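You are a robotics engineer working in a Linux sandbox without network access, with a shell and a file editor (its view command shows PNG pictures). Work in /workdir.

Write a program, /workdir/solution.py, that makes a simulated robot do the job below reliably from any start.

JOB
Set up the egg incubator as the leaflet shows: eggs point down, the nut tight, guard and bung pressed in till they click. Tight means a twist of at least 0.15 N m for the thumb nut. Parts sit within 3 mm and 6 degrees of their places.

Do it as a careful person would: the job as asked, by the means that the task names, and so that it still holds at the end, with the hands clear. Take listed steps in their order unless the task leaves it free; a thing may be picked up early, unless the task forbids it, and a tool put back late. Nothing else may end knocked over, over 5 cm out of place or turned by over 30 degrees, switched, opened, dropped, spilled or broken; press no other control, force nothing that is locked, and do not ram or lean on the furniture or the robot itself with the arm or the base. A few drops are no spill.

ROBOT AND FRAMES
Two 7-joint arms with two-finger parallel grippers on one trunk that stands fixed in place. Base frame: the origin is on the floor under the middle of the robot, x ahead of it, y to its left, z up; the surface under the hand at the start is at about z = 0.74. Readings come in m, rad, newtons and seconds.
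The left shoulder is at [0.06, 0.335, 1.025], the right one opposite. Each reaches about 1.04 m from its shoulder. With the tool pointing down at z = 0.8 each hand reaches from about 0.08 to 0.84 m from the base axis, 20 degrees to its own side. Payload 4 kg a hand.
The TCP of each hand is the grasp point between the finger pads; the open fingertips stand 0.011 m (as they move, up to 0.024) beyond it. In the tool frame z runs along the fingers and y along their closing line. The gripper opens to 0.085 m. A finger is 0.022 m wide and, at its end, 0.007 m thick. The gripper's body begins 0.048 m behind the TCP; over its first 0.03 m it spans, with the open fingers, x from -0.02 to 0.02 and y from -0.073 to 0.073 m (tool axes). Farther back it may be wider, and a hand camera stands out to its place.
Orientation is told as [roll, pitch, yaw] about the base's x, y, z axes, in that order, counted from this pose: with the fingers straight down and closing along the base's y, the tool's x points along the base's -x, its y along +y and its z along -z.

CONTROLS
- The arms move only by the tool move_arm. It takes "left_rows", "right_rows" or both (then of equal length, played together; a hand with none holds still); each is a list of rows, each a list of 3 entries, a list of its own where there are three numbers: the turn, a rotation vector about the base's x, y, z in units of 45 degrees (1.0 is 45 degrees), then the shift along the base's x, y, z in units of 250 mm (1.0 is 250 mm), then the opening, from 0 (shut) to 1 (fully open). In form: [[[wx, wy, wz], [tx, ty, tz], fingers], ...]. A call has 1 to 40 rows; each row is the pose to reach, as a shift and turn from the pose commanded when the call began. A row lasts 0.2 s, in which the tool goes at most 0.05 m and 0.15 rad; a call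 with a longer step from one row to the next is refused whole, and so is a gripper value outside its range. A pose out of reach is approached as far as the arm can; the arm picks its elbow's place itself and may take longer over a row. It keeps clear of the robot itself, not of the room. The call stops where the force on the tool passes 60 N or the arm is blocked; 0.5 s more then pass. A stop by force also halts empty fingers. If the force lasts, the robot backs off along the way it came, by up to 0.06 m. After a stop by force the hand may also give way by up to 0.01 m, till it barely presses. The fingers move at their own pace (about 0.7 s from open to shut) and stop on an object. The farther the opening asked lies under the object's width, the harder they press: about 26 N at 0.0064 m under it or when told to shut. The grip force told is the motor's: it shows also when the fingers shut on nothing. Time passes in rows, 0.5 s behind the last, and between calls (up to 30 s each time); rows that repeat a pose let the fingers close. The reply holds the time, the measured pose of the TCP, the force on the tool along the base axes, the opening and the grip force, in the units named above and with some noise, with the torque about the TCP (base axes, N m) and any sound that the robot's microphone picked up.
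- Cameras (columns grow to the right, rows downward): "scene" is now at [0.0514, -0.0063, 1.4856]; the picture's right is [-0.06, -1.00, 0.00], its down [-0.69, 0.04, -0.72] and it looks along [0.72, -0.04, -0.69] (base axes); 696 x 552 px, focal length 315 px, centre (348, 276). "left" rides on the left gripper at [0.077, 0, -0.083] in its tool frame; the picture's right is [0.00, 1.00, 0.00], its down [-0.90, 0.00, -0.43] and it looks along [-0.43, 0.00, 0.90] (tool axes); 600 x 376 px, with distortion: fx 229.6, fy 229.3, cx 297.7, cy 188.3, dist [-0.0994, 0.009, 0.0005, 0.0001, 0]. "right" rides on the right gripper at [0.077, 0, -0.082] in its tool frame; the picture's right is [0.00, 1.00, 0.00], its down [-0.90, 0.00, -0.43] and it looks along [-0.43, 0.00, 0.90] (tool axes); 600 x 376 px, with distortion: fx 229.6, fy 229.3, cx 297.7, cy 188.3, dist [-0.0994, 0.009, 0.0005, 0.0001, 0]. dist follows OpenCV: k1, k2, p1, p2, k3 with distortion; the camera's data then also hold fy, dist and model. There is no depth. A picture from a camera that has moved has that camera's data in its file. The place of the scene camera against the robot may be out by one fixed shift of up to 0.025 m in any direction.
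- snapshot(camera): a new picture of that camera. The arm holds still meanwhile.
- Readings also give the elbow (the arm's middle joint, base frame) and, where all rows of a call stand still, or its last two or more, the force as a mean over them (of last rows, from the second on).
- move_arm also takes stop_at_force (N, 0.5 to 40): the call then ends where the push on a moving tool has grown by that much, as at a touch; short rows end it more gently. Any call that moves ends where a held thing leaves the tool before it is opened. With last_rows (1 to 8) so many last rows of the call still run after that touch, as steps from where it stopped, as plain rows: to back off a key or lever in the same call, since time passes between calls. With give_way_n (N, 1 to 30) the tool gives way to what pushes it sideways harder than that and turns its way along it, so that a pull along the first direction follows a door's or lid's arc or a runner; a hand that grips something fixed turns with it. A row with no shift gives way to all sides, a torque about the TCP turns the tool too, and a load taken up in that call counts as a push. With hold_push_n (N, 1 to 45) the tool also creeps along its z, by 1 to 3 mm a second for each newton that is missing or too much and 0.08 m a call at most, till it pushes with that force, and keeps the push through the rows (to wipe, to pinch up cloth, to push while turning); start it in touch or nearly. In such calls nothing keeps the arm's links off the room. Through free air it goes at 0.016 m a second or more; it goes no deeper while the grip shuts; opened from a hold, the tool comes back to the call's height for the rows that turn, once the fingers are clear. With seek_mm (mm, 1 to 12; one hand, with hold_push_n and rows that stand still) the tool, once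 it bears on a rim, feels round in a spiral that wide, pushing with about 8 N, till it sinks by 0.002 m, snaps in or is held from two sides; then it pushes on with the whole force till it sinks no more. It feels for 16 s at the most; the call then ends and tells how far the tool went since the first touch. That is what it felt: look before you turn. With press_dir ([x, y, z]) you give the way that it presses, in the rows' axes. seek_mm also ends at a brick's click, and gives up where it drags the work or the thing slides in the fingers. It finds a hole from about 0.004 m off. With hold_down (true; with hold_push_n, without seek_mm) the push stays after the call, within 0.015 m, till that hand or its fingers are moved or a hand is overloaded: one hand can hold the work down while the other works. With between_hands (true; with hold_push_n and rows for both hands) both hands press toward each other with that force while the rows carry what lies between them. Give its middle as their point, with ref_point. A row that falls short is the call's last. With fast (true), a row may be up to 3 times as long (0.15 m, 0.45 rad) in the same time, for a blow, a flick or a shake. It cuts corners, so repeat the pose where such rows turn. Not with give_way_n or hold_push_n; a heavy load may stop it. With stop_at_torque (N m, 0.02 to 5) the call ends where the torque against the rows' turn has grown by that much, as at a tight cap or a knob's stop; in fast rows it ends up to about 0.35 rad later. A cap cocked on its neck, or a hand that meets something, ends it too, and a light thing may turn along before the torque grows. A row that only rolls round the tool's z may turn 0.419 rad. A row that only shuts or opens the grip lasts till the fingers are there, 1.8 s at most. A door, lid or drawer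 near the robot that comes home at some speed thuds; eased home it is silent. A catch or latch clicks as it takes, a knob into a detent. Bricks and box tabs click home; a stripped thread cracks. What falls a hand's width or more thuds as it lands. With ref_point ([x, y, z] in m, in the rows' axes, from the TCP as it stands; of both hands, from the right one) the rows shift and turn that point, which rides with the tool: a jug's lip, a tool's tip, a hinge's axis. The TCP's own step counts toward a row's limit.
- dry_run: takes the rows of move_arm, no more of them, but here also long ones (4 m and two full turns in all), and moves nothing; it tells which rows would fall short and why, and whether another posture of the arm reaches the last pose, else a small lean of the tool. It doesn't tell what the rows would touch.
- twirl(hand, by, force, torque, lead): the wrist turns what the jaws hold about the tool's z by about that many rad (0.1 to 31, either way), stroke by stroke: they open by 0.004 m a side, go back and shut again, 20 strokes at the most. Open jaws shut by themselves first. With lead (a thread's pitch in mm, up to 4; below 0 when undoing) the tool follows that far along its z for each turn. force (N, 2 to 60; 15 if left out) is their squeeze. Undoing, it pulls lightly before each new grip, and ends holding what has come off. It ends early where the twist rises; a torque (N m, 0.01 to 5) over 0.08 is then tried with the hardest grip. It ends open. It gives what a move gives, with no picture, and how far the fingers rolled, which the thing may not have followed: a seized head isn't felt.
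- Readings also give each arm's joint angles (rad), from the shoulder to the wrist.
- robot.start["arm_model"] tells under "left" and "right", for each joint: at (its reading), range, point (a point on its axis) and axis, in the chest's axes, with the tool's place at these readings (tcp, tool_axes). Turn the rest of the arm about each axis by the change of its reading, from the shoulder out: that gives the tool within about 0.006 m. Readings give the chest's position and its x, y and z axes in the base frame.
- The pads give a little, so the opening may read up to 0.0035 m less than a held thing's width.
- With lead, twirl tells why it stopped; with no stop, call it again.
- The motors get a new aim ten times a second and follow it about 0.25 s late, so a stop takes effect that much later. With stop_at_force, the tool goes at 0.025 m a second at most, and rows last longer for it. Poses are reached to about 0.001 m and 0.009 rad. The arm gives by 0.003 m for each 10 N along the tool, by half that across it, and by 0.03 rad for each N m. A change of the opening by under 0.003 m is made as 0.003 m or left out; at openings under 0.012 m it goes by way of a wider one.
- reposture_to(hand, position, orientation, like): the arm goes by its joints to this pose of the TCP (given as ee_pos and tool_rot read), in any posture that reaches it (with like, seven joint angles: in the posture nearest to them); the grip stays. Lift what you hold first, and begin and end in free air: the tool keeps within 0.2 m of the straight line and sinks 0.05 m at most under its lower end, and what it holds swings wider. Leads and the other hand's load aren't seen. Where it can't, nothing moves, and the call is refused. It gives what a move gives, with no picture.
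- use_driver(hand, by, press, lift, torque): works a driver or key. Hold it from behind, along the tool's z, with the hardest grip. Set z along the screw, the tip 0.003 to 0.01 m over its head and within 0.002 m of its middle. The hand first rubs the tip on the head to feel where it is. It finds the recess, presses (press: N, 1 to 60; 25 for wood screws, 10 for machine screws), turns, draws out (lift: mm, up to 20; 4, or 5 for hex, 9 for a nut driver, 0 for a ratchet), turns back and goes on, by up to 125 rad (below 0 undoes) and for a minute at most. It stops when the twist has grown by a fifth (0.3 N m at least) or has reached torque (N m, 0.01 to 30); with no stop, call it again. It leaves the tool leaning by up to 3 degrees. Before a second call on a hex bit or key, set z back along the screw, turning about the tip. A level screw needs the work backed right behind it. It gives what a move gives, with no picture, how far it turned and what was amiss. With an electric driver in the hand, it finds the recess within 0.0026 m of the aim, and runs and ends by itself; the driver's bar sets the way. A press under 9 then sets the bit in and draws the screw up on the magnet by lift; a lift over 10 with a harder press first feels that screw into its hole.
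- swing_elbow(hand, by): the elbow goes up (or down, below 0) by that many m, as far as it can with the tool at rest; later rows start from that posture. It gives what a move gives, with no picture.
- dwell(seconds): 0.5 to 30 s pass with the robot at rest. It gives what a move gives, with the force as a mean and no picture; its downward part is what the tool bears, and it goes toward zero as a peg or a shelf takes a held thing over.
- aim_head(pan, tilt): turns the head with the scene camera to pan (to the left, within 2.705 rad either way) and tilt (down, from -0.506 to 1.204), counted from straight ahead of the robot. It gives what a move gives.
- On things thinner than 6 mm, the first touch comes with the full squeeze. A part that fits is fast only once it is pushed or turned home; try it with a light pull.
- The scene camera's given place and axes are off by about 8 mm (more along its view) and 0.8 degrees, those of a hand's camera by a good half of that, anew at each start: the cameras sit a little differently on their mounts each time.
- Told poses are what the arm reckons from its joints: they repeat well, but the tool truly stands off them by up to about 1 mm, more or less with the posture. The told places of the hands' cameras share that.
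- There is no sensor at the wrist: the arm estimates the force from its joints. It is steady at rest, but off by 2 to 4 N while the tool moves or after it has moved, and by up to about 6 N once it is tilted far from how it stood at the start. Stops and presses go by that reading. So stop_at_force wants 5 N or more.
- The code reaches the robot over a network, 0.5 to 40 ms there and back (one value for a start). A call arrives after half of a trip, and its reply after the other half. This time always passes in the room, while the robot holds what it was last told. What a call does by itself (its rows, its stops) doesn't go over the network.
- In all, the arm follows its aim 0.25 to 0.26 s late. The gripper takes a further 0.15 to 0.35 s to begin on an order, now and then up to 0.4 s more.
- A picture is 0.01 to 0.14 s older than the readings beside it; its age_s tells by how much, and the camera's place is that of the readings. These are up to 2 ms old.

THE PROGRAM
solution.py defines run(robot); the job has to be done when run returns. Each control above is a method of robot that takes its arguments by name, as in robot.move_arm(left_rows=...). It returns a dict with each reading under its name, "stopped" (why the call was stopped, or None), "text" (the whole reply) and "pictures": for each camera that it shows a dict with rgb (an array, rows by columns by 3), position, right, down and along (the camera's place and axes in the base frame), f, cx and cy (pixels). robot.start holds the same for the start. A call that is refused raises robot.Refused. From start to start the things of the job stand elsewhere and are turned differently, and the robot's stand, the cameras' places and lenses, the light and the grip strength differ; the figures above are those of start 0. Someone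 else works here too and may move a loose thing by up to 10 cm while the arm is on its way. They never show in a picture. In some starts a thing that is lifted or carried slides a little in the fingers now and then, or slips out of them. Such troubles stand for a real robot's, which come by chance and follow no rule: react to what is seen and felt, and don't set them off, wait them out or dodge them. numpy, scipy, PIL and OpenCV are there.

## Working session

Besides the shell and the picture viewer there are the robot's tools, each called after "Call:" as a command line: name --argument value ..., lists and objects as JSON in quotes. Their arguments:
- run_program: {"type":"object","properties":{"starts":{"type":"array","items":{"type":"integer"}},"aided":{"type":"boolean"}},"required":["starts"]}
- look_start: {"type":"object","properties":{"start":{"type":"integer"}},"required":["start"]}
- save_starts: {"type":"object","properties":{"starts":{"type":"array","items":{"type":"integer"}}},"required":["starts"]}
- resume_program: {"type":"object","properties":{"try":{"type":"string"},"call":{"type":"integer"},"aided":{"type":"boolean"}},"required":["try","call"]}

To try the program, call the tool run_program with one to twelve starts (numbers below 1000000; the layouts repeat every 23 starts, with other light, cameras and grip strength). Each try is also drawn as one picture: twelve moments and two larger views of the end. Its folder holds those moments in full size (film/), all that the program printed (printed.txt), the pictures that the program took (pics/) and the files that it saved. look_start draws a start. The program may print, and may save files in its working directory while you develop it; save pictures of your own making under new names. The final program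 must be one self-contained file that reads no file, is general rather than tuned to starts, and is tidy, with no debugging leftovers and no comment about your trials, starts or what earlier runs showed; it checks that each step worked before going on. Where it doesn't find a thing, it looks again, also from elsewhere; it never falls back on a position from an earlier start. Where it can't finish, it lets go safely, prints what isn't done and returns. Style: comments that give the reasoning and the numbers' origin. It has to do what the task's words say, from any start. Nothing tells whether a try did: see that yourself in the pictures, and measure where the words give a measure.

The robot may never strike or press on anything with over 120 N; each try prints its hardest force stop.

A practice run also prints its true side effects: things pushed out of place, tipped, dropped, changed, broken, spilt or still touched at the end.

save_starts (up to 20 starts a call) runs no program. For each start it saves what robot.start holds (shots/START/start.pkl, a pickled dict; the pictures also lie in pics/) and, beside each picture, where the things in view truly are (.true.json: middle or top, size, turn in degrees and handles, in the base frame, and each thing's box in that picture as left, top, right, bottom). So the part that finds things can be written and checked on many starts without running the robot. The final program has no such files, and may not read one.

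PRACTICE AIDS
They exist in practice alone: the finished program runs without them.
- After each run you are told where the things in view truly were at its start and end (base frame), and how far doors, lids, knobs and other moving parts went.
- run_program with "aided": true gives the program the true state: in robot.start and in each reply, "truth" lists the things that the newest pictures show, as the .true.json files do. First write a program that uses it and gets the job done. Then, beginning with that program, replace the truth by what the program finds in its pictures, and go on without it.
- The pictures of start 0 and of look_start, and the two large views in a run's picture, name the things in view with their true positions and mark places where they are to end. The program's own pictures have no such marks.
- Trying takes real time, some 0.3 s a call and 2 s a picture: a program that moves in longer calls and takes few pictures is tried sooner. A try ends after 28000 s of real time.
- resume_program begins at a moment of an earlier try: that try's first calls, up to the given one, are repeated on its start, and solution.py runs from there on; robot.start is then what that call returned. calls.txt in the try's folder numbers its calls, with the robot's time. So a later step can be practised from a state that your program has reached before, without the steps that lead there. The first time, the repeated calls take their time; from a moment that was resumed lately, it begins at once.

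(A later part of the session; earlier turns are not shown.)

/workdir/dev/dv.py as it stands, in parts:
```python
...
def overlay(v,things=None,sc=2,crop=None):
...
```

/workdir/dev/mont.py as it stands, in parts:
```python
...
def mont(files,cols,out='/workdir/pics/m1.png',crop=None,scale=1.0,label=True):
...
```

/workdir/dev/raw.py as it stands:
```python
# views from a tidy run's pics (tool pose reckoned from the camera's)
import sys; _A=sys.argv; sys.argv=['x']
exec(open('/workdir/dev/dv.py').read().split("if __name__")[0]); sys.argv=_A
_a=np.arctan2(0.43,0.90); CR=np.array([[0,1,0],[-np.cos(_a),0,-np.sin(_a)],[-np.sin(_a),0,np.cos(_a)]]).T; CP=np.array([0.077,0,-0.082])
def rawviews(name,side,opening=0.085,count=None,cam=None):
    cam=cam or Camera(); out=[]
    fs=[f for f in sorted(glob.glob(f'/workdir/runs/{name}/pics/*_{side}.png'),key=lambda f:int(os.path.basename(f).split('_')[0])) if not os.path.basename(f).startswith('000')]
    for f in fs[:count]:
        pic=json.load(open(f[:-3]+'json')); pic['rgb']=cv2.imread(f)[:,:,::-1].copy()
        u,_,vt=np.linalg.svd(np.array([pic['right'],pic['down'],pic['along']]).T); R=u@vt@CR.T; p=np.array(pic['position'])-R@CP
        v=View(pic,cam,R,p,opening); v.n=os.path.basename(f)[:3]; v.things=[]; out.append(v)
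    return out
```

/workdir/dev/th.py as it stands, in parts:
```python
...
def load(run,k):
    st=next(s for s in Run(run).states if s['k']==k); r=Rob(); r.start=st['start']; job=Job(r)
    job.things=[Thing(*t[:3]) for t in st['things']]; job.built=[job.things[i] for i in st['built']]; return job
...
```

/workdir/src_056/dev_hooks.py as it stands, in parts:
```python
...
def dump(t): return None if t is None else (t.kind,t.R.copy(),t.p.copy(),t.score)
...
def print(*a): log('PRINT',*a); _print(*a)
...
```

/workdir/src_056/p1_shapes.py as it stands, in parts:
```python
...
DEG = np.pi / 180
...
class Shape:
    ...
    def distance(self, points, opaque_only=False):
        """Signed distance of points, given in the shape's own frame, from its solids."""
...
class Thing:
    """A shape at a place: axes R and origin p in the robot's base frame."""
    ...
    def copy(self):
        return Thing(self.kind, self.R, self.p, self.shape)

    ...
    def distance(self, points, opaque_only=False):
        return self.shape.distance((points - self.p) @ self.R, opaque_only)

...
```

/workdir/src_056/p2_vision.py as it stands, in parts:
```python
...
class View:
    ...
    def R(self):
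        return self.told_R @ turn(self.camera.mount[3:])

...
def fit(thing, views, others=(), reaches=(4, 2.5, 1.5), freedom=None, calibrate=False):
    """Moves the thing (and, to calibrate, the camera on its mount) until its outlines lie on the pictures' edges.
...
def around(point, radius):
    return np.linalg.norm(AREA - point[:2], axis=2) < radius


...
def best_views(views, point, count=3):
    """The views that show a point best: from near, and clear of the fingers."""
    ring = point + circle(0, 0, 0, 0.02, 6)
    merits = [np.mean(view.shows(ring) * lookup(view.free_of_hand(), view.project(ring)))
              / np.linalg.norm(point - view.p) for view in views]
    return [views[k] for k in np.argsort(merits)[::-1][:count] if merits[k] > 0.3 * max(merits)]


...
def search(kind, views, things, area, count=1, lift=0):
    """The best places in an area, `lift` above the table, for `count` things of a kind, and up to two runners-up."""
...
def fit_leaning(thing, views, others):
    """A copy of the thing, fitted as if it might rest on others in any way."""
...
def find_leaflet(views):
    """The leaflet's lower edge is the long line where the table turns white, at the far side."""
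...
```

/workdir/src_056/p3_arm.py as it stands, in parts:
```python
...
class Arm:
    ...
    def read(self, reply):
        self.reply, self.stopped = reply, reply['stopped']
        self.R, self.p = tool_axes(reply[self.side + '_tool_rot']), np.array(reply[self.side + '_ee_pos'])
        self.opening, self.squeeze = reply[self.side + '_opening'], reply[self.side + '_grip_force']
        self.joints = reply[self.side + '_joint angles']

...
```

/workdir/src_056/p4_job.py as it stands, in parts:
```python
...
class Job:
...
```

Call:
run_program --starts '[4101,4205,4309,4413,4517,4621]'

```text
start 4101: the program ran to its end; ended at 835 s after 381 calls; force stops 0; side effects: none; picture: runs/063_start4101/film.png
truly, at the start (base frame, m): incubator base middle [0.585, -0.1, 0.772], turned -90.0 degrees; water pot middle [0.42, 0.15, 0.758], turned 19.0 degrees; egg plate middle [0.403, -0.117, 0.757], turned 93.0 degrees; hatching egg middle [0.822, -0.396, 0.768], turned 30.0 degrees; hatching egg middle [0.761, -0.202, 0.768], turned 42.0 degrees; hatching egg middle [0.553, -0.419, 0.768], turned -143.0 degrees; hatching egg middle [0.767, -0.034, 0.768], turned 31.0 degrees; hatching egg middle [0.757, -0.482, 0.768], turned 31.0 degrees; hatching egg middle [0.563, -0.286, 0.768], turned -49.0 degrees; incubator cover middle [0.634, 0.345, 0.784], turned -11.0 degrees; thermometer middle [0.509, -0.529, 0.755], turned -170.0 degrees; pot guard middle [0.662, 0.148, 0.752], turned -122.0 degrees; thumb nut middle [0.578, 0.078, 0.751], turned -109.0 degrees; filler bung middle [0.735, -0.104, 0.75], turned 9.0 degrees
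truly, at the end (base frame, m): incubator base middle [0.585, -0.1, 0.772], turned -90.0 degrees; water pot middle [0.585, 0.0, 0.78], turned 64.0 degrees; egg plate middle [0.585, -0.13, 0.799], turned -90.0 degrees; hatching egg middle [0.617, -0.068, 0.798], turned 30.0 degrees; hatching egg middle [0.553, -0.068, 0.798], turned 111.0 degrees; hatching egg middle [0.553, -0.13, 0.798], turned -128.0 degrees; hatching egg middle [0.617, -0.13, 0.798], turned 76.0 degrees; hatching egg middle [0.553, -0.192, 0.798], turned 120.0 degrees; hatching egg middle [0.617, -0.192, 0.798], turned -120.0 degrees; incubator cover middle [0.585, -0.101, 0.826], turned -90.0 degrees; thermometer middle [0.586, -0.196, 0.839], turned -14.0 degrees; pot guard middle [0.585, 0.0, 0.804], turned -1.0 degrees; thumb nut middle [0.585, -0.161, 0.799], turned 66.0 degrees; filler bung middle [0.585, -0.001, 0.854], turned 130.0 degrees; thermometer block middle [0.64, -0.525, 0.755], turned -90.0 degrees; queen cage middle [0.52, 0.925, 0.772], turned -90.0 degrees
Setback: the egg slipped out of the fingers.
The incubator is set up.

start 4205: the program ran to its end; ended at 839 s after 390 calls; force stops 0; side effects: none; picture: runs/063_start4205/film.png
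truly, at the start (base frame, m): incubator base middle [0.443, -0.03, 0.772], turned -5.0 degrees; water pot middle [0.561, 0.166, 0.758], turned 4.0 degrees; egg plate middle [0.422, -0.276, 0.757], turned -117.0 degrees; hatching egg middle [0.723, 0.001, 0.768], turned 94.0 degrees; hatching egg middle [0.728, -0.513, 0.768], turned -88.0 degrees; hatching egg middle [0.754, -0.221, 0.768], turned -6.0 degrees; hatching egg middle [0.575, -0.515, 0.768], turned 104.0 degrees; hatching egg middle [0.594, -0.6, 0.768], turned 75.0 degrees; hatching egg middle [0.842, -0.386, 0.768], turned -140.0 degrees; incubator cover middle [0.63, 0.338, 0.784], turned -157.0 degrees; thermometer middle [0.734, -0.604, 0.755], turned -112.0 degrees; pot guard middle [0.679, 0.127, 0.752], turned -153.0 degrees; thumb nut middle [0.687, -0.152, 0.751], turned -6.0 degrees; filler bung middle [0.706, 0.061, 0.75], turned -64.0 degrees; egg stand middle [0.71, -0.375, 0.755], turned -90.0 degrees; thermometer block middle [0.64, -0.525, 0.755], turned -90.0 degrees
truly, at the end (base frame, m): incubator base middle [0.443, -0.03, 0.772], turned -5.0 degrees; water pot middle [0.343, -0.021, 0.78], turned 86.0 degrees; egg plate middle [0.473, -0.032, 0.799], turned -5.0 degrees; hatching egg middle [0.538, -0.006, 0.798], turned -1.0 degrees; hatching egg middle [0.409, -0.059, 0.798], turned 160.0 degrees; hatching egg middle [0.532, -0.069, 0.798], turned -85.0 degrees; hatching egg middle [0.476, 0.0, 0.798], turned -155.0 degrees; hatching egg middle [0.47, -0.064, 0.798], turned -95.0 degrees; hatching egg middle [0.414, 0.005, 0.798], turned 170.0 degrees; incubator cover middle [0.442, -0.029, 0.826], turned -5.0 degrees; thermometer middle [0.537, -0.037, 0.839], turned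 -170.0 degrees; pot guard middle [0.343, -0.021, 0.804], turned 6.0 degrees; thumb nut middle [0.504, -0.035, 0.799], turned 136.0 degrees; filler bung middle [0.342, -0.02, 0.854], turned 171.0 degrees; thermometer block middle [0.64, -0.525, 0.755], turned -90.0 degrees; cage block middle [0.52, 0.925, 0.755], turned -90.0 degrees
Setback: the cover is not where it was.
The incubator is set up.

start 4309: the program ran to its end; ended at 887 s after 398 calls; force stops 0; side effects: none; picture: runs/063_start4309/film.png
truly, at the start (base frame, m): incubator base middle [0.478, -0.119, 0.772], turned -178.0 degrees; water pot middle [0.705, -0.029, 0.758], turned 35.0 degrees; egg plate middle [0.397, -0.396, 0.757], turned 132.0 degrees; hatching egg middle [0.711, -0.638, 0.76], turned 152.0 degrees; hatching egg middle [0.718, -0.133, 0.768], turned -50.0 degrees; hatching egg middle [0.645, -0.645, 0.768], turned 152.0 degrees; hatching egg middle [0.765, -0.568, 0.759], turned -147.0 degrees; hatching egg middle [0.676, -0.261, 0.768], turned 64.0 degrees; hatching egg middle [0.826, -0.48, 0.768], turned -70.0 degrees; incubator cover middle [0.655, 0.259, 0.784], turned -35.0 degrees; thermometer middle [0.601, -0.283, 0.755], turned 35.0 degrees; pot guard middle [0.742, 0.043, 0.752], turned 90.0 degrees; thumb nut middle [0.575, 0.029, 0.751], turned -116.0 degrees; filler bung middle [0.783, -0.267, 0.75], turned 39.0 degrees; egg stand middle [0.71, -0.425, 0.755], turned -90.0 degrees
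truly, at the end (base frame, m): incubator base middle [0.478, -0.119, 0.772], turned -178.0 degrees; water pot middle [0.578, -0.115, 0.78], turned -22.0 degrees; egg plate middle [0.448, -0.12, 0.799], turned -178.0 degrees; hatching egg middle [0.447, -0.088, 0.798], turned 167.0 degrees; hatching egg middle [0.387, -0.155, 0.798], turned 91.0 degrees; hatching egg middle [0.509, -0.086, 0.798], turned -117.0 degrees; hatching egg middle [0.449, -0.152, 0.798], turned 83.0 degrees; hatching egg middle [0.385, -0.091, 0.798], turned 129.0 degrees; hatching egg middle [0.511, -0.15, 0.798], turned 52.0 degrees; incubator cover middle [0.477, -0.119, 0.826], turned -178.0 degrees; thermometer middle [0.381, -0.123, 0.839], turned -146.0 degrees; pot guard middle [0.578, -0.115, 0.804], turned 63.0 degrees; thumb nut middle [0.417, -0.122, 0.799], turned -178.0 degrees; filler bung middle [0.576, -0.115, 0.854], turned 151.0 degrees; thermometer block middle [0.64, -0.575, 0.755], turned -90.0 degrees; queen cage middle [0.52, 0.875, 0.772], turned -90.0 degrees
The incubator is set up.

start 4413: the program ran to its end; ended at 958 s after 469 calls; force stops 0; side effects: none; picture: runs/063_start4413/film.png
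truly, at the start (base frame, m): incubator base middle [0.585, -0.1, 0.772], turned -90.0 degrees; water pot middle [0.72, 0.035, 0.758], turned 22.0 degrees; egg plate middle [0.474, -0.382, 0.757], turned 164.0 degrees; hatching egg middle [0.469, -0.137, 0.768], turned -87.0 degrees; hatching egg middle [0.715, -0.537, 0.768], turned 166.0 degrees; hatching egg middle [0.834, -0.37, 0.768], turned -145.0 degrees; hatching egg middle [0.557, -0.555, 0.768], turned 101.0 degrees; hatching egg middle [0.71, -0.215, 0.768], turned 53.0 degrees; hatching egg middle [0.677, -0.444, 0.78], turned -90.0 degrees; incubator cover middle [0.613, 0.284, 0.784], turned -30.0 degrees; thermometer middle [0.784, -0.242, 0.755], turned -114.0 degrees; pot guard middle [0.339, -0.07, 0.752], turned 126.0 degrees; thumb nut middle [0.749, 0.118, 0.751], turned -178.0 degrees; filler bung middle [0.529, 0.109, 0.75], turned -11.0 degrees; egg stand middle [0.71, -0.382, 0.755], turned -90.0 degrees; thermometer block middle [0.64, -0.525, 0.755], turned -90.0 degrees
truly, at the end (base frame, m): incubator base middle [0.585, -0.1, 0.772], turned -90.0 degrees; water pot middle [0.585, 0.0, 0.78], turned 96.0 degrees; egg plate middle [0.585, -0.13, 0.799], turned -90.0 degrees; hatching egg middle [0.553, -0.068, 0.798], turned 0.0 degrees; hatching egg middle [0.617, -0.13, 0.798], turned 119.0 degrees; hatching egg middle [0.617, -0.068, 0.798], turned -51.0 degrees; hatching egg middle [0.553, -0.13, 0.798], turned -153.0 degrees; hatching egg middle [0.617, -0.192, 0.798], turned -45.0 degrees; hatching egg middle [0.553, -0.192, 0.798], turned 60.0 degrees; incubator cover middle [0.584, -0.101, 0.826], turned -90.0 degrees; thermometer middle [0.584, -0.196, 0.839], turned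 -164.0 degrees; pot guard middle [0.585, 0.0, 0.804], turned 57.0 degrees; thumb nut middle [0.585, -0.161, 0.799], turned 119.0 degrees; filler bung middle [0.584, -0.001, 0.854], turned -103.0 degrees; thermometer block middle [0.64, -0.525, 0.755], turned -90.0 degrees; cage block middle [0.52, 0.925, 0.755], turned -90.0 degrees
Setback: the guard slipped out of the fingers.
Setback: the egg is not where it was.
Setback: the thermometer is not where it was.
The incubator is set up.

start 4517: the program ran to its end; ended at 817 s after 348 calls; force stops 0; side effects: none; picture: runs/063_start4517/film.png
truly, at the start (base frame, m): incubator base middle [0.675, -0.109, 0.772], turned -169.0 degrees; water pot middle [0.456, 0.01, 0.758], turned 73.0 degrees; egg plate middle [0.508, -0.365, 0.757], turned 14.0 degrees; hatching egg middle [0.668, -0.309, 0.768], turned -168.0 degrees; hatching egg middle [0.792, -0.375, 0.78], turned -90.0 degrees; hatching egg middle [0.767, -0.509, 0.768], turned 100.0 degrees; hatching egg middle [0.81, -0.228, 0.759], turned 3.0 degrees; hatching egg middle [0.665, -0.593, 0.768], turned -74.0 degrees; hatching egg middle [0.761, -0.587, 0.768], turned 109.0 degrees; incubator cover middle [0.705, 0.257, 0.784], turned 173.0 degrees; thermometer middle [0.609, -0.519, 0.755], turned -117.0 degrees; pot guard middle [0.377, -0.02, 0.752], turned 112.0 degrees; thumb nut middle [0.593, 0.031, 0.751], turned -131.0 degrees; filler bung middle [0.533, 0.086, 0.75], turned 93.0 degrees; egg stand middle [0.76, -0.375, 0.755], turned -90.0 degrees; thermometer block middle [0.69, -0.525, 0.755], turned -90.0 degrees
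truly, at the end (base frame, m): incubator base middle [0.675, -0.109, 0.772], turned -169.0 degrees; water pot middle [0.774, -0.09, 0.78], turned -21.0 degrees; egg plate middle [0.646, -0.115, 0.799], turned -169.0 degrees; hatching egg middle [0.639, -0.084, 0.798], turned -80.0 degrees; hatching egg middle [0.591, -0.159, 0.798], turned -3.0 degrees; hatching egg middle [0.579, -0.096, 0.798], turned 143.0 degrees; hatching egg middle [0.892, -0.193, 0.762], turned -168.0 degrees; hatching egg middle [0.652, -0.146, 0.798], turned -48.0 degrees; hatching egg middle [0.713, -0.134, 0.798], turned 150.0 degrees; incubator cover middle [0.705, 0.257, 0.784], turned 173.0 degrees; thermometer middle [0.609, -0.519, 0.755], turned -117.0 degrees; pot guard middle [0.774, -0.09, 0.804], turned 4.0 degrees; thumb nut middle [0.615, -0.121, 0.799], turned -102.0 degrees; filler bung middle [0.533, 0.086, 0.75], turned 93.0 degrees; thermometer block middle [0.69, -0.525, 0.755], turned -90.0 degrees
Setback: the egg slipped out of the fingers.
Setback: neither hand reaches the egg.
Setback: neither hand reaches the egg.
Setback: neither hand reaches the egg.
Setback: neither hand reaches the egg.
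Setback: neither hand reaches the egg.
Setback: neither hand reaches the egg.
Setback: neither hand reaches the egg.
Setback: neither hand reaches the egg.
Setback: neither hand reaches the egg.
Setback: neither hand reaches the egg.
Setback: neither hand reaches the egg.
Setback: neither hand reaches the egg.
Stopped: neither hand reaches the egg. Not done: egg 6, the cover, the bung, the thermometer.

start 4621: the program ran to its end; ended at 806 s after 353 calls; force stops 0; side effects: none; picture: runs/063_start4621/film.png
truly, at the start (base frame, m): incubator base middle [0.585, -0.05, 0.772], turned -90.0 degrees; water pot middle [0.432, -0.035, 0.758], turned 173.0 degrees; egg plate middle [0.381, -0.3, 0.757], turned -87.0 degrees; hatching egg middle [0.774, -0.08, 0.768], turned 37.0 degrees; hatching egg middle [0.826, -0.359, 0.768], turned 89.0 degrees; hatching egg middle [0.631, -0.557, 0.768], turned -150.0 degrees; hatching egg middle [0.703, -0.119, 0.768], turned 88.0 degrees; hatching egg middle [0.76, -0.473, 0.768], turned -138.0 degrees; hatching egg middle [0.628, -0.278, 0.768], turned 155.0 degrees; incubator cover middle [0.705, 0.35, 0.784], turned -21.0 degrees; thermometer middle [0.508, -0.512, 0.755], turned 83.0 degrees; pot guard middle [0.485, 0.13, 0.752], turned -93.0 degrees; thumb nut middle [0.697, 0.115, 0.751], turned -97.0 degrees; filler bung middle [0.747, 0.007, 0.75], turned 39.0 degrees
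truly, at the end (base frame, m): incubator base middle [0.585, -0.05, 0.772], turned -90.0 degrees; water pot middle [0.586, 0.05, 0.78], turned -96.0 degrees; egg plate middle [0.585, -0.08, 0.799], turned -90.0 degrees; hatching egg middle [0.553, -0.142, 0.798], turned 67.0 degrees; hatching egg middle [0.617, -0.018, 0.798], turned 179.0 degrees; hatching egg middle [0.553, -0.08, 0.798], turned -45.0 degrees; hatching egg middle [0.617, -0.08, 0.798], turned 104.0 degrees; hatching egg middle [0.553, -0.018, 0.798], turned -3.0 degrees; hatching egg middle [0.617, -0.142, 0.798], turned 95.0 degrees; incubator cover middle [0.584, -0.051, 0.826], turned -90.0 degrees; thermometer middle [0.585, -0.146, 0.839], turned -164.0 degrees; pot guard middle [0.586, 0.05, 0.804], turned -122.0 degrees; thumb nut middle [0.585, -0.111, 0.799], turned -79.0 degrees; filler bung middle [0.584, 0.049, 0.854], turned -36.0 degrees; thermometer block middle [0.64, -0.475, 0.755], turned -90.0 degrees; queen cage middle [0.52, 0.975, 0.772], turned -90.0 degrees
The incubator is set up.
```

```bash
cd /workdir && python3 - <<'EOF'
import glob,os,json
from PIL import Image, ImageDraw
fs=sorted(glob.glob('/workdir/runs/063_start4517/pics/*.png'))[-6:]
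W=Image.new('RGB',(1500,626))
for i,f in enumerate(fs):
    im=Image.open(f).convert('RGB').resize((500,313)); ImageDraw.Draw(im).text((3,3),f.split('/')[-1],fill=(0,255,255)); W.paste(im,(500*(i%3),313*(i//3)))
W.save('/workdir/pics/m2.png')
EOF
sed -n 285,460p src/p3_arm.py; grep -n "leaflet" src/p1_shapes.py src/p2_vision.py
```

```text
    def check_load(self):
        if self.lost_load():
            raise Trouble(f'the {self.load.kind} slipped out of the fingers')


# ---------------------------------------------------------------------------------------------------------------
# Choosing how to take and set down a thing
# ---------------------------------------------------------------------------------------------------------------

# Where a kind is gripped (mm): the place on its axis, its width there, how far past it the fingertips should reach.
# The second places on pot, nut and bung keep the fingers off the table when such a part has fallen upside down.
GRIPS = {'pot': [((0, 0, 26), 46, 12), ((0, 0, 13), 46, 9)], 'guard': [((0, 0, 19), 16, 7)],
         'plate': [((-31, 0, 22), 16, 12)], 'nut': [((0, 0, 15), 26, 6), ((0, 0, 9.5), 26, 6)],
         'egg': [((0, 0, EGG_WAIST), 42.6, 9)], 'cover': [((0, 0, 80), 12, 8)],
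         'bung': [((0, 0, 14), 26.6, 5), ((0, 0, 7.5), 26.6, 6)],
         'thermometer': [((0, 0, 39.7), 30, 5), ((0, 0, 14), 3.2, 6)]}
# A part that has rolled against something leaves no room for a finger beside it, but can be taken by its ends.
# Of the thermometer it is the ends of the head, with one finger above the stem.
END_GRIPS = {'pot': ((0, 0, 18), 36, 9), 'nut': ((0, 0, 11), 22, 9), 'egg': ((0, 0, 28.5), 56.5, 9),
             'bung': ((0, 0, 10), 20, 9), 'thermometer': ((0, 0, 39.7), 13.5, -4)}
SPINS = np.arange(0, 360, 15) * DEG
ROOM = 12 * MM, 7 * MM      # how much wider than a thing the fingers open to take it, and to let it go


def is_round(kind):
    return kind not in ('plate', 'cover')


class Holds:
    """All the ways to hold a kind of thing, as tool poses in its frame, indexed by [way, spin about its axis].

    If they can, the jaws close across the thing's axis: then the tool can lean without tilting the thing.
    """

    def __init__(self, kind):
        spins = np.array([0, np.pi]) if kind == 'cover' else SPINS
        grips = [(*grip, 0, pitch, k) for k, grip in enumerate(GRIPS[kind]) for pitch in np.arange(-180, 180, 7.5)]
        if kind in END_GRIPS:
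            grips += [(*END_GRIPS[kind], roll, 0, 4) for roll in (-90, 90)]
        ways = [(np.array(centre) * MM, width * MM, depth * share * MM, roll * DEG, pitch * DEG,
                 cost + 3 * (1 - share) ** 2)
                for centre, width, depth, roll, pitch, cost in grips for share in (1, 0.65, 0.35)]
        self.centre, self.width, depth, roll, self.pitch, cost = map(np.array, zip(*ways))
        angles = np.stack(np.broadcast_arrays(roll[:, None], self.pitch[:, None], spins), -1)
        self.R = tool_axes(angles.reshape(-1, 3)).reshape(len(ways), len(spins), 3, 3)
        beyond = depth - np.array([finger_reach(width) for width in self.width])
        self.p = self.centre[:, None] + self.R[..., 2] * beyond[:, None, None]
        self.cost = np.repeat(cost[:, None], len(spins), 1)
        if kind == 'plate':
            # Jaws that close along the plate keep it from tipping about its post, and the camera then sees past
            # its side; over its long end the camera would see nothing else.
            self.cost += 2 * self.R[..., 0, 0] ** 2 + 3 * ramp(self.R[..., 0, 0], 0.3, 0.7)
        for way, width in enumerate(self.width):
            # The hand must be clear of the rest of the thing; for a round thing one spin tells for all.
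            some = slice(1) if is_round(kind) else slice(None)
            world = open_hand(width, ROOM[1]) @ self.R[way, some].transpose(0, 2, 1) + self.p[way, some, None]
            self.cost[way] += np.where(SHAPES[kind].distance(world).min(1) < 1.5 * MM, np.inf, 0)

    def efforts(self, arms, thing, others, room):
        """The cost of each hold on the thing where it is, indexed by [arm, way, spin]."""
        R, p = thing.R @ self.R, thing.p + self.p @ thing.R.T
        cost = np.full((len(arms),) + self.cost.shape, np.inf)
        for width in np.unique(self.width):
            chosen = np.isfinite(self.cost) & (self.width == width)[:, None] & (R[..., 2, 2] < -0.5)
            for k, arm in enumerate(arms):
                cost[k][chosen] = arm.effort(R[chosen], p[chosen], open_hand(width, room), others)
        return cost


@functools.lru_cache(None)
def open_hand(width, room):
    """The hand's points around a thing; the fingertips are taken as far out as they come when they close."""
    return hand_points(width + room) + UP * (finger_reach(width) - finger_reach(width + room))


holds_of = functools.lru_cache(None)(Holds)


class Plan:
    """The best hand and hold to bring a thing to a goal, given the efforts at both ends."""

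    def __init__(self, arms, thing, goal, taking, setting):
        holds = holds_of(thing.kind)
        total = taking + holds.cost + (setting.min(2, keepdims=True) if is_round(thing.kind) else setting)
        total += np.array([0.3 * arm.parked for arm in arms])[:, None, None]
        k, way, spin = np.unravel_index(np.argmin(total), total.shape)
        self.thing, self.goal, self.arm, self.cost = thing, goal, arms[k], total[k, way, spin]
        self.R, self.p = holds.R[way, spin], holds.p[way, spin]
        self.width, self.centre = holds.width[way], holds.centre[way]

    def tool(self):
        return self.thing.R @ self.R, self.thing.p + self.thing.R @ self.p


def free_spots(thing, others, near, count):
    """Roomy places on the table, well within both arms' reach, from `near` outward."""
    grid = np.mgrid[0.32:0.63:0.02, -0.5:0.36:0.02, TABLE + 0.015:TABLE + 1].reshape(3, -1).T
    room = np.min([other.distance(grid) for other in others], 0) - thing.shape.radius
    merit = np.where(room > 15 * MM, np.minimum(room, 0.09) - 0.12 * np.linalg.norm(grid - near, axis=1), -np.inf)
    spots = []
    while len(spots) < count and np.isfinite(merit.max()):
        spots.append(grid[np.argmax(merit), :2])
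        merit[np.linalg.norm(grid[:, :2] - spots[-1], axis=1) < 0.15] = -np.inf
    return spots


def resting_places(thing, others, near):
    """Poses in which the thing can be put down for a fresh grip."""
    places = []
    for xy in free_spots(thing, others, near, 3):
        for tilt, height in RESTS.get(thing.kind, [(0, thing.shape.middle[2] / MM)]):
            # It is put down upright, on its side, or as it is; but an egg isn't stood on its point on the bare table.
            if 75 < tilt <= 90 or (abs(tilt * DEG - thing.tilt) < 0.2 if tilt else thing.kind != 'egg'):
                turnable = 0 < tilt < 180 or not is_round(thing.kind)
                places += [resting(thing.kind, xy, yaw, (tilt, height)) for yaw in (SPINS[::3] if turnable else [0])]
    return places + holder_seats(thing.kind, others)


def plan_move(arms, parts, goals, things, failed):
    """The best next move toward getting one of the parts into one of the goals (the first is preferred).

    Where no single hold serves at both ends, the move ends at a resting place from which the next one can.
    Holds like the failed ones, tool poses (R, p), are shunned. There is no plan if no part can be taken.
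    """
    holds = holds_of(parts[0].kind)

    def efforts(thing, part, room):
        return holds.efforts(arms, thing, [t for t in things if t is not part], room)

    @functools.lru_cache(None)
    def setting(k, inside):
        # A part that is in the incubator already, but badly, isn't in its own way.
        cost = efforts(goals[k].released(), inside, ROOM[1]) + goals[k].reluctance
        if goals[k].kind == 'thermometer':
            cost += 1.5 * ramp(holds.pitch, 5 * DEG, 30 * DEG)[:, None]     # the head would hide the stem
        return cost

    def shunned(part):
        return sum(8 * (np.sum(part.R @ holds.R * R, (2, 3)) > 1 + 2 * np.cos(40 * DEG))
                   for R, p in failed if np.linalg.norm(p - part.middle) < 60 * MM)

    def onward(part, taking):
        inside = part if any(np.linalg.norm(part.p - goal.p) < 0.15 for goal in goals) else None
        best = None
        for k, goal in enumerate(goals):
            plan = Plan(arms, part, goal, taking, setting(k, inside))
            best = plan if best is None or plan.cost < best.cost else best
            if best.cost < 5:
                break
        return best

    for room in ROOM:
        takings = [efforts(part, part, room) + shunned(part) for part in parts]
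        plans = [onward(part, taking) for part, taking in zip(parts, takings)]
        for k, part in enumerate(parts):
            # An awkward direct move is weighed against two easy ones, but not while another part goes easily.
            if plans[k].cost > 12 and (part.tilt > 0.5 or min(plan.cost for plan in plans) > 12):
                for place in resting_places(part, [t for t in things if t is not part], (part.p + goals[0].p) / 2):
                    there = efforts(place, part, ROOM[0])
                    plan = Plan(arms, part, place, takings[k], there)
                    if plan.cost + 4 < plans[k].cost:
                        # If no move leads on from there either, it still helps that the part is more upright,
                        # or at least out in the open somewhere else.
                        righted, elsewhere = part.tilt - place.tilt, np.linalg.norm(part.p - place.p) > 0.08
                        hope = 40 if righted > 0.7 else 80 if righted > -0.7 and elsewhere else np.inf
                        plan.cost += 4 + min(onward(part, there).cost, hope)
                        plans[k] = min(plans[k], plan, key=lambda p: p.cost)
        # Lying parts go first: the tool has to lean to set them upright, which takes room.
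        best = min(plans, key=lambda plan: plan.cost - 20 * (plan.thing.tilt > 0.5))
        if np.isfinite(best.cost):
            best.room = room
            return best
    return None
src/p1_shapes.py:1:"""Sets up the egg incubator in the order of its leaflet.
src/p1_shapes.py:195:    # The leaflet is an A3 board that leans back on its strut; its origin is the middle of its lower edge.
src/p1_shapes.py:197:    'leaflet': Shape([box(57, 0, 0, 300, 63, 222)], middle=150),
src/p2_vision.py:533:def find_leaflet(views):
src/p2_vision.py:534:    """The leaflet's lower edge is the long line where the table turns white, at the far side."""
src/p2_vision.py:539:    return [Thing('leaflet', turn(UP * yaw) @ turn([0, 24 * DEG, 0]), np.r_[xy, TABLE])] if merit > 0.25 else []
```

View /workdir/pics/m2.png

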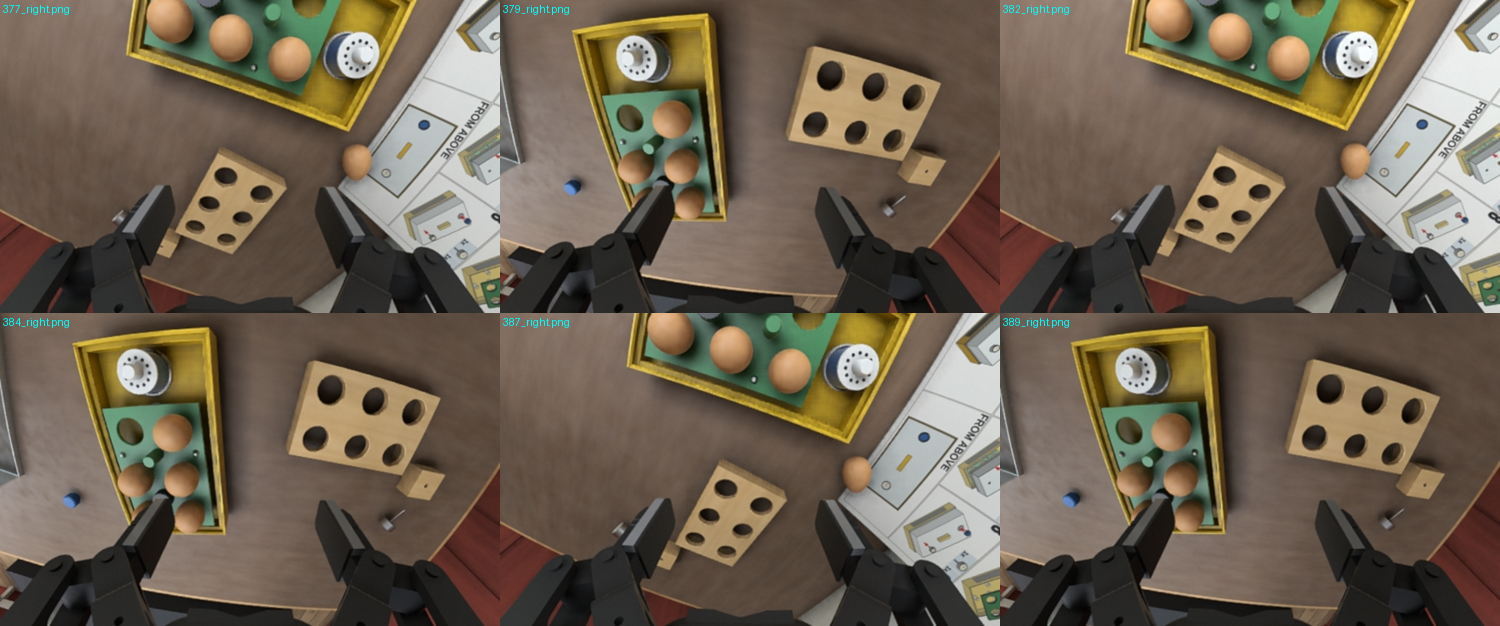

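View /workdir/runs/063_start4517/film.png

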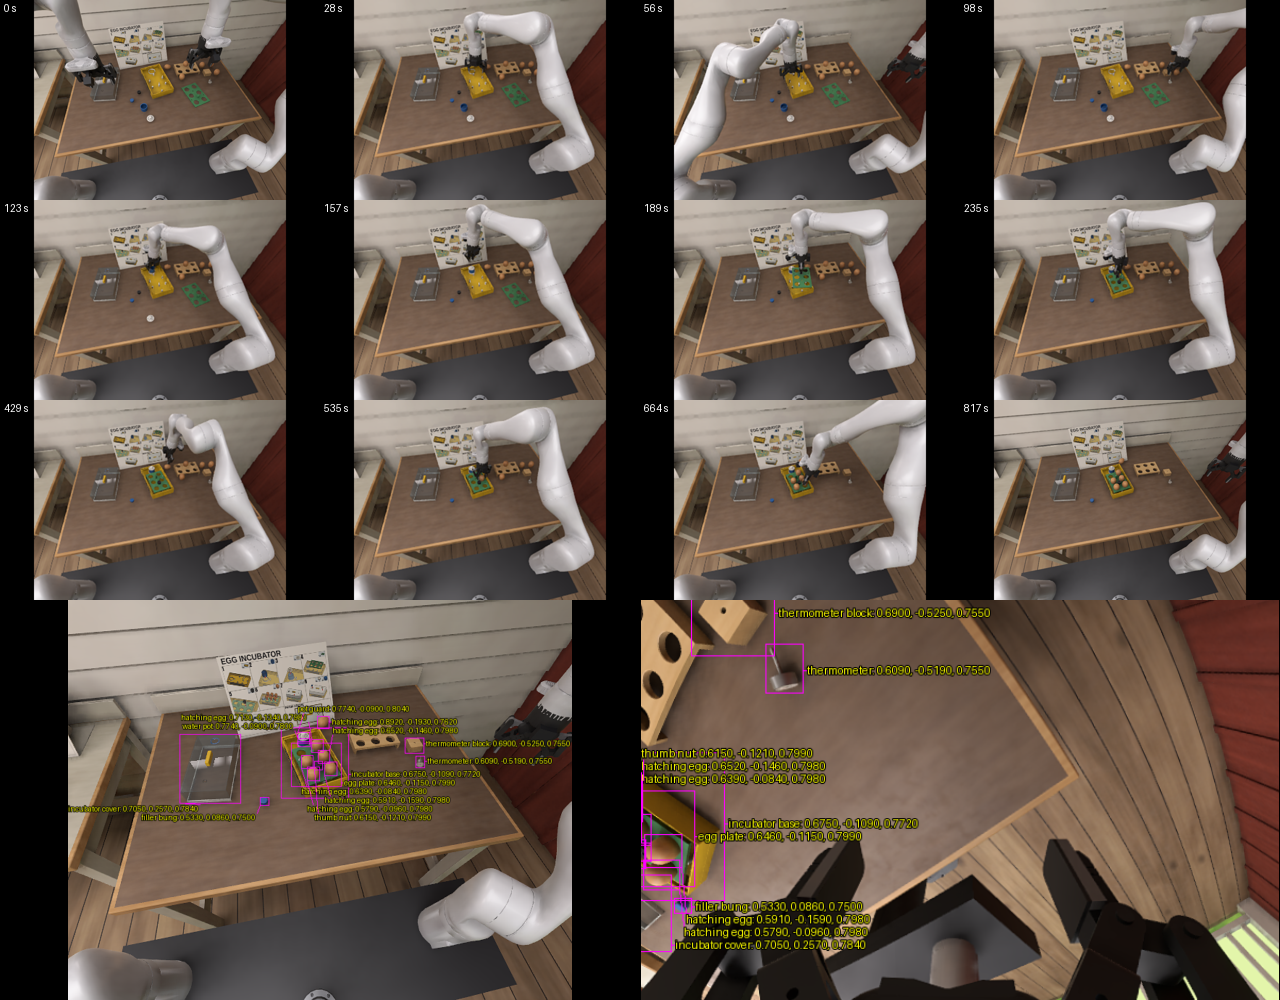

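```bash
cd /workdir && cat dev/dv.py | head -40; sed -n 192,200p src/p1_shapes.py; sed -n 518,540p src/p2_vision.py; sed -n 255,310p src/p1_shapes.py; cat build.sh
```

```text
import sys,glob,pickle,time,json,os
sys.path.insert(0,'/workdir'); sys.path.insert(0,'/workdir/dev')
exec(''.join(open(f'/workdir/src/{n}.py').read() for n in('p1_shapes','p2_vision','p3_arm','p4_job')))
from mont import mont
_h=open('/workdir/src/dev_hooks.py').read(); exec(_h[_h.index('_NAME='):_h.index('class Spy')])
def und(t):
    if t is None: return None
    x=Thing(*t[:3]); x.score=t[3]; return x
class Run:
    def __init__(s,name):
        s.d=glob.glob(f'/workdir/runs/{name}')[0]; d=pickle.load(open(s.d+'/dev.pkl','rb')); s.meta={m['n']:m for m in d['views']}; s.states=d['states']; s.cams={}; s.c={}
        s.files=sorted(glob.glob(s.d+'/pics/*.png'),key=lambda f:int(os.path.basename(f).split('_')[0]))
        s.files=[f for f in s.files if not os.path.basename(f).startswith('000')]
        s.file=dict(zip(sorted(s.meta),s.files[-len(s.meta):]))
    def __call__(s,n):
        if n in s.c: return s.c[n]
        m=s.meta[n]; f=s.file[n]; pic=json.load(open(f[:-3]+'json')); pic['rgb']=cv2.imread(f)[:,:,::-1].copy()
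        if m['side'] not in s.cams: s.cams[m['side']]=Camera(); s.cams[m['side']].__dict__.update(m['cam'])
        v=View(pic,s.cams[m['side']],m['R'],m['p'],m['opening'],und(m['held'])); v.things=[und(t) for t in m['things']]; v.truth=m['truth']; v.n=n; v.tR,v.tp=m['R'],m['p']; s.c[n]=v
        return v
def overlay(v,things=None,sc=2,crop=None):
    things=(v.things+([v.held] if v.held else [])) if things is None else things
    im=cv2.resize(v.rgb[:,:,::-1],None,fx=sc,fy=sc,interpolation=cv2.INTER_CUBIC)
    for t in things:
        if not t.shape.outlines: continue
        e=Edges(v,t,things)
        if not len(e.uv): continue
        o,w=e.measure(2); g=w*np.exp(-.5*(o/.9)**2)*e.colour_match()
        for p,k in zip((e.uv+.5)*sc-.5,g): cv2.circle(im,(int(p[0]*16),int(p[1]*16)),12 if sc<3 else 18,(0,255,0) if k>.5 else (255,0,255),-1,cv2.LINE_AA,4)
    if crop: im=im[int(crop[1]*sc):int(crop[3]*sc),int(crop[0]*sc):int(crop[2]*sc)]
    im=np.ascontiguousarray(im); cv2.putText(im,str(v.n),(3,14),0,0.5,(255,255,0),1)
    return im
if __name__=='__main__':
    # dv.py run cols scale crop n...
    r=Run(sys.argv[1]); crop=None if sys.argv[4]=='-' else [int(x) for x in sys.argv[4].split(',')]
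    mont([overlay(r(int(n.rstrip('r'))),[] if n.endswith('r') else None,float(sys.argv[3]),crop) for n in sys.argv[5:]],int(sys.argv[2]))
        [box(0, 0, 0, 30, 25, 25)],
        [Outline(corners(25, 25, 30), 'light', 'wood'), Outline(circle(0, 0, 30, 2.5), 'dark', gap=1.5)],
        15, ('wood', 30, 25, 25)),
    # The leaflet is an A3 board that leans back on its strut; its origin is the middle of its lower edge.
    # It is found less exactly than the parts, so it is given 6 to 12 mm more all round.
    'leaflet': Shape([box(57, 0, 0, 300, 63, 222)], middle=150),
}


    """
    height = SHAPES[kind].patch[1] * MM
    (merit, xy, yaw), lift = max(((patches(kind, views, [], area, 1, lift)[0], lift)
                                  for lift in np.arange(10, 80, 15) * MM), key=lambda seed: seed[0][0])
    point, ranked = np.r_[xy, TABLE + lift + height], []
    views = best_views(views, point)
    leans = np.vstack([circle(0, 0, 0, tilt * DEG, n) for tilt, n in ((0, 1), (11, 6), (22, 10), (33, 12))])
    for lean, flip in itertools.product(leans, (0, np.pi) if merit > 0.1 else ()):
        R = turn(lean) @ turn(UP * (yaw + flip))
        thing = Thing(kind, R, point - R @ UP * height)
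        ranked.append((slide(thing, views, [], 18 * MM), thing))
    finalists = [fit_leaning(thing, views, things) for _, thing in sorted(ranked, key=lambda entry: -entry[0])[:6]]
    return sorted(finalists, key=lambda thing: thing.score)[-1:]


def find_leaflet(views):
    """The leaflet's lower edge is the long line where the table turns white, at the far side."""
    merit, xy, yaw = match_patch(top_map(views, 'white', 5 * MM), AREA[..., 0] > 0.6,
                                 lambda u, v: (u > 0) & (u < 20 * MM) & (np.abs(v) < 0.21),
                                 lambda u, v: (u > -20 * MM) & (u < 20 * MM) & (np.abs(v) < 0.235),
                                 np.arange(-20, 21, 2) * DEG, 1, 0)[0]
    return [Thing('leaflet', turn(UP * yaw) @ turn([0, 24 * DEG, 0]), np.r_[xy, TABLE])] if merit > 0.25 else []

        """This thing in the frame with axes R and origin p."""
        return self.moved(R.T, -R.T @ p)


# How each kind can rest on the table: the tilt of its axis (degrees) and the height of its middle (mm).
# The thermometer lies on the rim of its head, with or without the tip of its stem, or stands on its dial.
RESTS = {'egg': [(0, 30), (56, 23.2), (79, 20.5), (102, 21.2), (138, 24.5), (180, 26)],
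         'thermometer': [(68, 16), (90, 14.5), (180, 7)], 'pot': [(0, 18), (90, 23), (180, 18)],
         'nut': [(0, 11), (90, 12), (180, 11)], 'bung': [(0, 10), (90, 13.3), (180, 10)]}


def resting(kind, xy, yaw=0.0, rest=None):
    """A thing on the table with its middle over xy; if it lies, its top points along yaw."""
    tilt, height = rest or (0, SHAPES[kind].middle[2] / MM)
    R = turn(UP * yaw) @ turn([0, tilt * DEG, 0])
    return Thing(kind, R, np.array([xy[0], xy[1], TABLE + height * MM]) - R @ SHAPES[kind].middle)


def holder_seats(kind, things):
    """The free places in the egg stand, where an egg's point is 12 mm over the table, or in the thermometer's block."""
    seats = {('egg', 'stand'): [(x, y, 12) for x, y in STAND_HOLES], ('thermometer', 'block'): [(0, 0, 4)]}
    places = [Thing(kind, np.eye(3), holder.at(*seat)) for holder in things
              for seat in seats.get((kind, holder.kind), [])]
    return [place for place in places if all(t.kind != kind or t.distance(place.middle) > 10 * MM for t in things)]


def finger_reach(opening):
    """How far the fingertips stand beyond the TCP: they swing on 57 mm links, from 11 mm open to 24 mm shut."""
    swing = (opening / 2 - 5 * MM) / (57.15 * MM)
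    return min(24 * MM, 11 * MM + 57.15 * MM * (np.sqrt(1 - swing ** 2) - 0.755))


def hand_solids(opening):
    """The hand in its tool frame (mm), measured with the other hand's camera; the fingers come first."""
    face, tip = opening / 2 / MM, finger_reach(opening) / MM

    def span(side, y0, y1, z0, z1, half_x):
        return box(0, side * (y0 + y1) / 2, z0, z1, half_x, (y1 - y0) / 2)

    fingers = [solid for s in (-1, 1) for solid in (
        span(s, face, face + 7.5, tip - 38, tip, 11), span(s, face + 7, face + 13.5, tip - 40, tip - 6, 7),
        span(s, face, face + 17, tip - 50, tip - 35, 14), span(s, face + 5, face + 32, tip - 58, tip - 42, 14),
        span(s, 10, min(70, face + 44), -92, tip - 54, 19))]
    return fingers + [box(0, 0, -100, -48, 21, 38), drum(0, 0, -230, -100, 39), box(-45, 0, -121, -83, 10, 19),
                      box(83, 0, -115, -82, 17, 16), box(60, 0, -172, -135, 25, 46)]


def hand_points(opening):
    """Points on the hand's surface (tool frame) for tests of clearance: close together on the fingers' ends,
    and 4 mm outside the rest, which is less well known and swings farther."""
    points = []
    for k, solid in enumerate(np.array(hand_solids(opening), float)):
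        centre, half = solid[:3], solid[3:6]
        grid = skin(centre, half, 8) if k < 10 and k % 5 < 2 else skin(centre, half + 4 * (k % 5 == 4 or k > 9), 26)
        points.append(grid[grid[:, 2] > centre[2] + half[2] - 45])
    return np.vstack(points) * MM
#!/bin/bash
# build.sh [dev]  -> solution.py
cd /workdir
cat src/p1_shapes.py src/p2_vision.py src/p3_arm.py src/p4_job.py > solution.py
if [ "$1" = dev ]; then cat src/dev_hooks.py >> solution.py; fi
python3 -m py_compile solution.py && wc -l solution.py
```

```bash
cd /workdir && cat > dev/far.py <<'EOF'
import sys; sys.argv=['x']
exec(open('/workdir/dev/raw.py').read())
class Fake:
    def __init__(s,start): s.start=start; s.Refused=Exception
def jobfrom(name,k):
    st=next(s for s in pickle.load(open(glob.glob(f'/workdir/runs/{name}')[0]+'/dev.pkl','rb'))['states'] if s['k']==k)
    job=Job(Fake(st['start'])); job.things=[Thing(*t[:3]) for t in st['things']]; job.built=[job.things[i] for i in st['built']]
    return job,st
if __name__=='__main__':
    job,st=jobfrom('049_start515',10)
    vs=rawviews('063_start4517','right')
    base=job.built[0].copy(); print(fit(base,vs[:8],reaches=(14,10,6,4,2.5,1.5),calibrate=True),base.p,vs[0].camera.mount if hasattr(vs[0],'camera') else '')
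    leaf=find_leaflet(vs[:8]); print('leaflet',[(l.p,l.yaw/DEG) for l in leaf],[(l.p,l.yaw/DEG) for l in job.things if l.kind=='leaflet'])
    last=vs[-12:]
    e=search('egg',last,[],around(np.array([.892,-.193,.74]),.04),1)[0]; e2=fit_leaning(e,best_views(last,e.middle),[])
    for x in(e,e2): print(x.score,x.middle,x.tilt/DEG,np.arctan2(x.R[1,2],x.R[0,2])/DEG, 'gap to leaflet',leaf[0].distance(x.points).min())
    pickle.dump((dump(e),dump(e2),dump(leaf[0])),open('/tmp/far.pkl','wb'))
    mont([overlay(v,[e2],3,None)[250:900,900:1700] for v in last[-2:-1]],1)
EOF
python3 dev/far.py; cat dev/mont.py; sed -n 215,256p src/p1_shapes.py
```

```text
import sys,cv2,numpy as np
def mont(files,cols,out='/workdir/pics/m1.png',crop=None,scale=1.0,label=True):
    ims=[]
    for f in files:
        im=cv2.imread(f) if isinstance(f,str) else f
        if crop: im=im[crop[1]:crop[3],crop[0]:crop[2]]
        im=cv2.resize(im,None,fx=scale,fy=scale,interpolation=cv2.INTER_CUBIC if scale>1 else cv2.INTER_AREA)
        if label and isinstance(f,str): cv2.putText(im,f.split('/')[-1][:-4],(3,14),0,0.5,(255,255,0),1)
        ims.append(im)
    H=max(i.shape[0] for i in ims);W=max(i.shape[1] for i in ims)
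    ims=[cv2.copyMakeBorder(i,0,H-i.shape[0],0,W-i.shape[1],0) for i in ims]
    while len(ims)%cols: ims.append(ims[0]*0)
    cv2.imwrite(out,np.vstack([np.hstack(ims[i:i+cols]) for i in range(0,len(ims),cols)]))
if __name__=='__main__':
    mont(sys.argv[4:],int(sys.argv[1]),scale=float(sys.argv[2]),crop=None if sys.argv[3]=='-' else [int(x) for x in sys.argv[3].split(',')])
    @property
    def middle(self):
        return self.p + self.R @ self.shape.middle

    @property
    def yaw(self):
        return np.arctan2(self.R[1, 0], self.R[0, 0])

    @property
    def tilt(self):
        return np.arccos(np.clip(self.R[2, 2], -1, 1))

    @property
    def points(self):
        return np.vstack([outline.points for outline in self.shape.outlines]) @ self.R.T + self.p

    def shift(self, by, rotation=np.zeros(3)):
        """Moves the thing and turns it about its middle."""
        middle = self.middle + by
        self.R = turn(rotation) @ self.R
        self.p = middle - self.R @ self.shape.middle

    def distance(self, points, opaque_only=False):
        return self.shape.distance((points - self.p) @ self.R, opaque_only)

    def gap(self, points, far=40 * MM):
        """As distance, but quick for many points, since it doesn't tell how much more than `far` it is."""
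        gaps = np.full(points.shape[:-1], far)
        near = np.sum((points - self.middle) ** 2, -1) < (self.shape.radius + far) ** 2
        local = (points[near] - self.p) @ self.R
        boxed = np.all((local > self.shape.low - far) & (local < self.shape.high + far), 1)
        near[near] = boxed
        gaps[near] = np.minimum(self.shape.distance(local[boxed]), far)
        return gaps

    def moved(self, R, p):
        """This thing in an outer frame, in which its present frame has axes R and origin p."""
        return Thing(self.kind, R @ self.R, p + R @ self.p, self.shape)

    def seen_from(self, R, p):
        """This thing in the frame with axes R and origin p."""
        return self.moved(R.T, -R.T @ p)Traceback (most recent call last):
  File "/workdir/dev/far.py", line 12, in <module>
    base=job.built[0].copy(); print(fit(base,vs[:8],reaches=(14,10,6,4,2.5,1.5),calibrate=True),base.p,vs[0].camera.mount if hasattr(vs[0],'camera') else '')
                                    ~~~^^^^^^^^^^^^^^^^^^^^^^^^^^^^^^^^^^^^^^^^^^^^^^^^^^^^^^^^
  File "<string>", line 590, in fit
  File "<string>", line 536, in measure
  File "<string>", line 423, in channel
TypeError: 'NoneType' object is not subscriptable
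```

```bash
cd /workdir && sed -i "s/^    base=job.built\[0\].copy();/    learn_table_colour(vs[:5]); base=job.built[0].copy();/" dev/far.py && python3 dev/far.py
```

```text
0.8876574678905664 [ 0.67472076 -0.10928728  0.74004547] [ 0.00263987  0.00340521  0.00648873 -0.01254839 -0.00436714 -0.01132636]
leaflet [(array([ 0.891, -0.04 ,  0.74 ]), np.float64(6.000000000000001))] [(array([ 0.891, -0.04 ,  0.74 ]), np.float64(6.000000000000001))]
0.9157508234715687 [ 0.89158826 -0.19219326  0.7612    ] 101.99999999999999 126.50416100089687 gap to leaflet -0.005147795993475007
0 [ 0.89474579 -0.19256093  0.75716404] 105.44440622308555 123.86192290142247 gap to leaflet -0.009262308208713481
```

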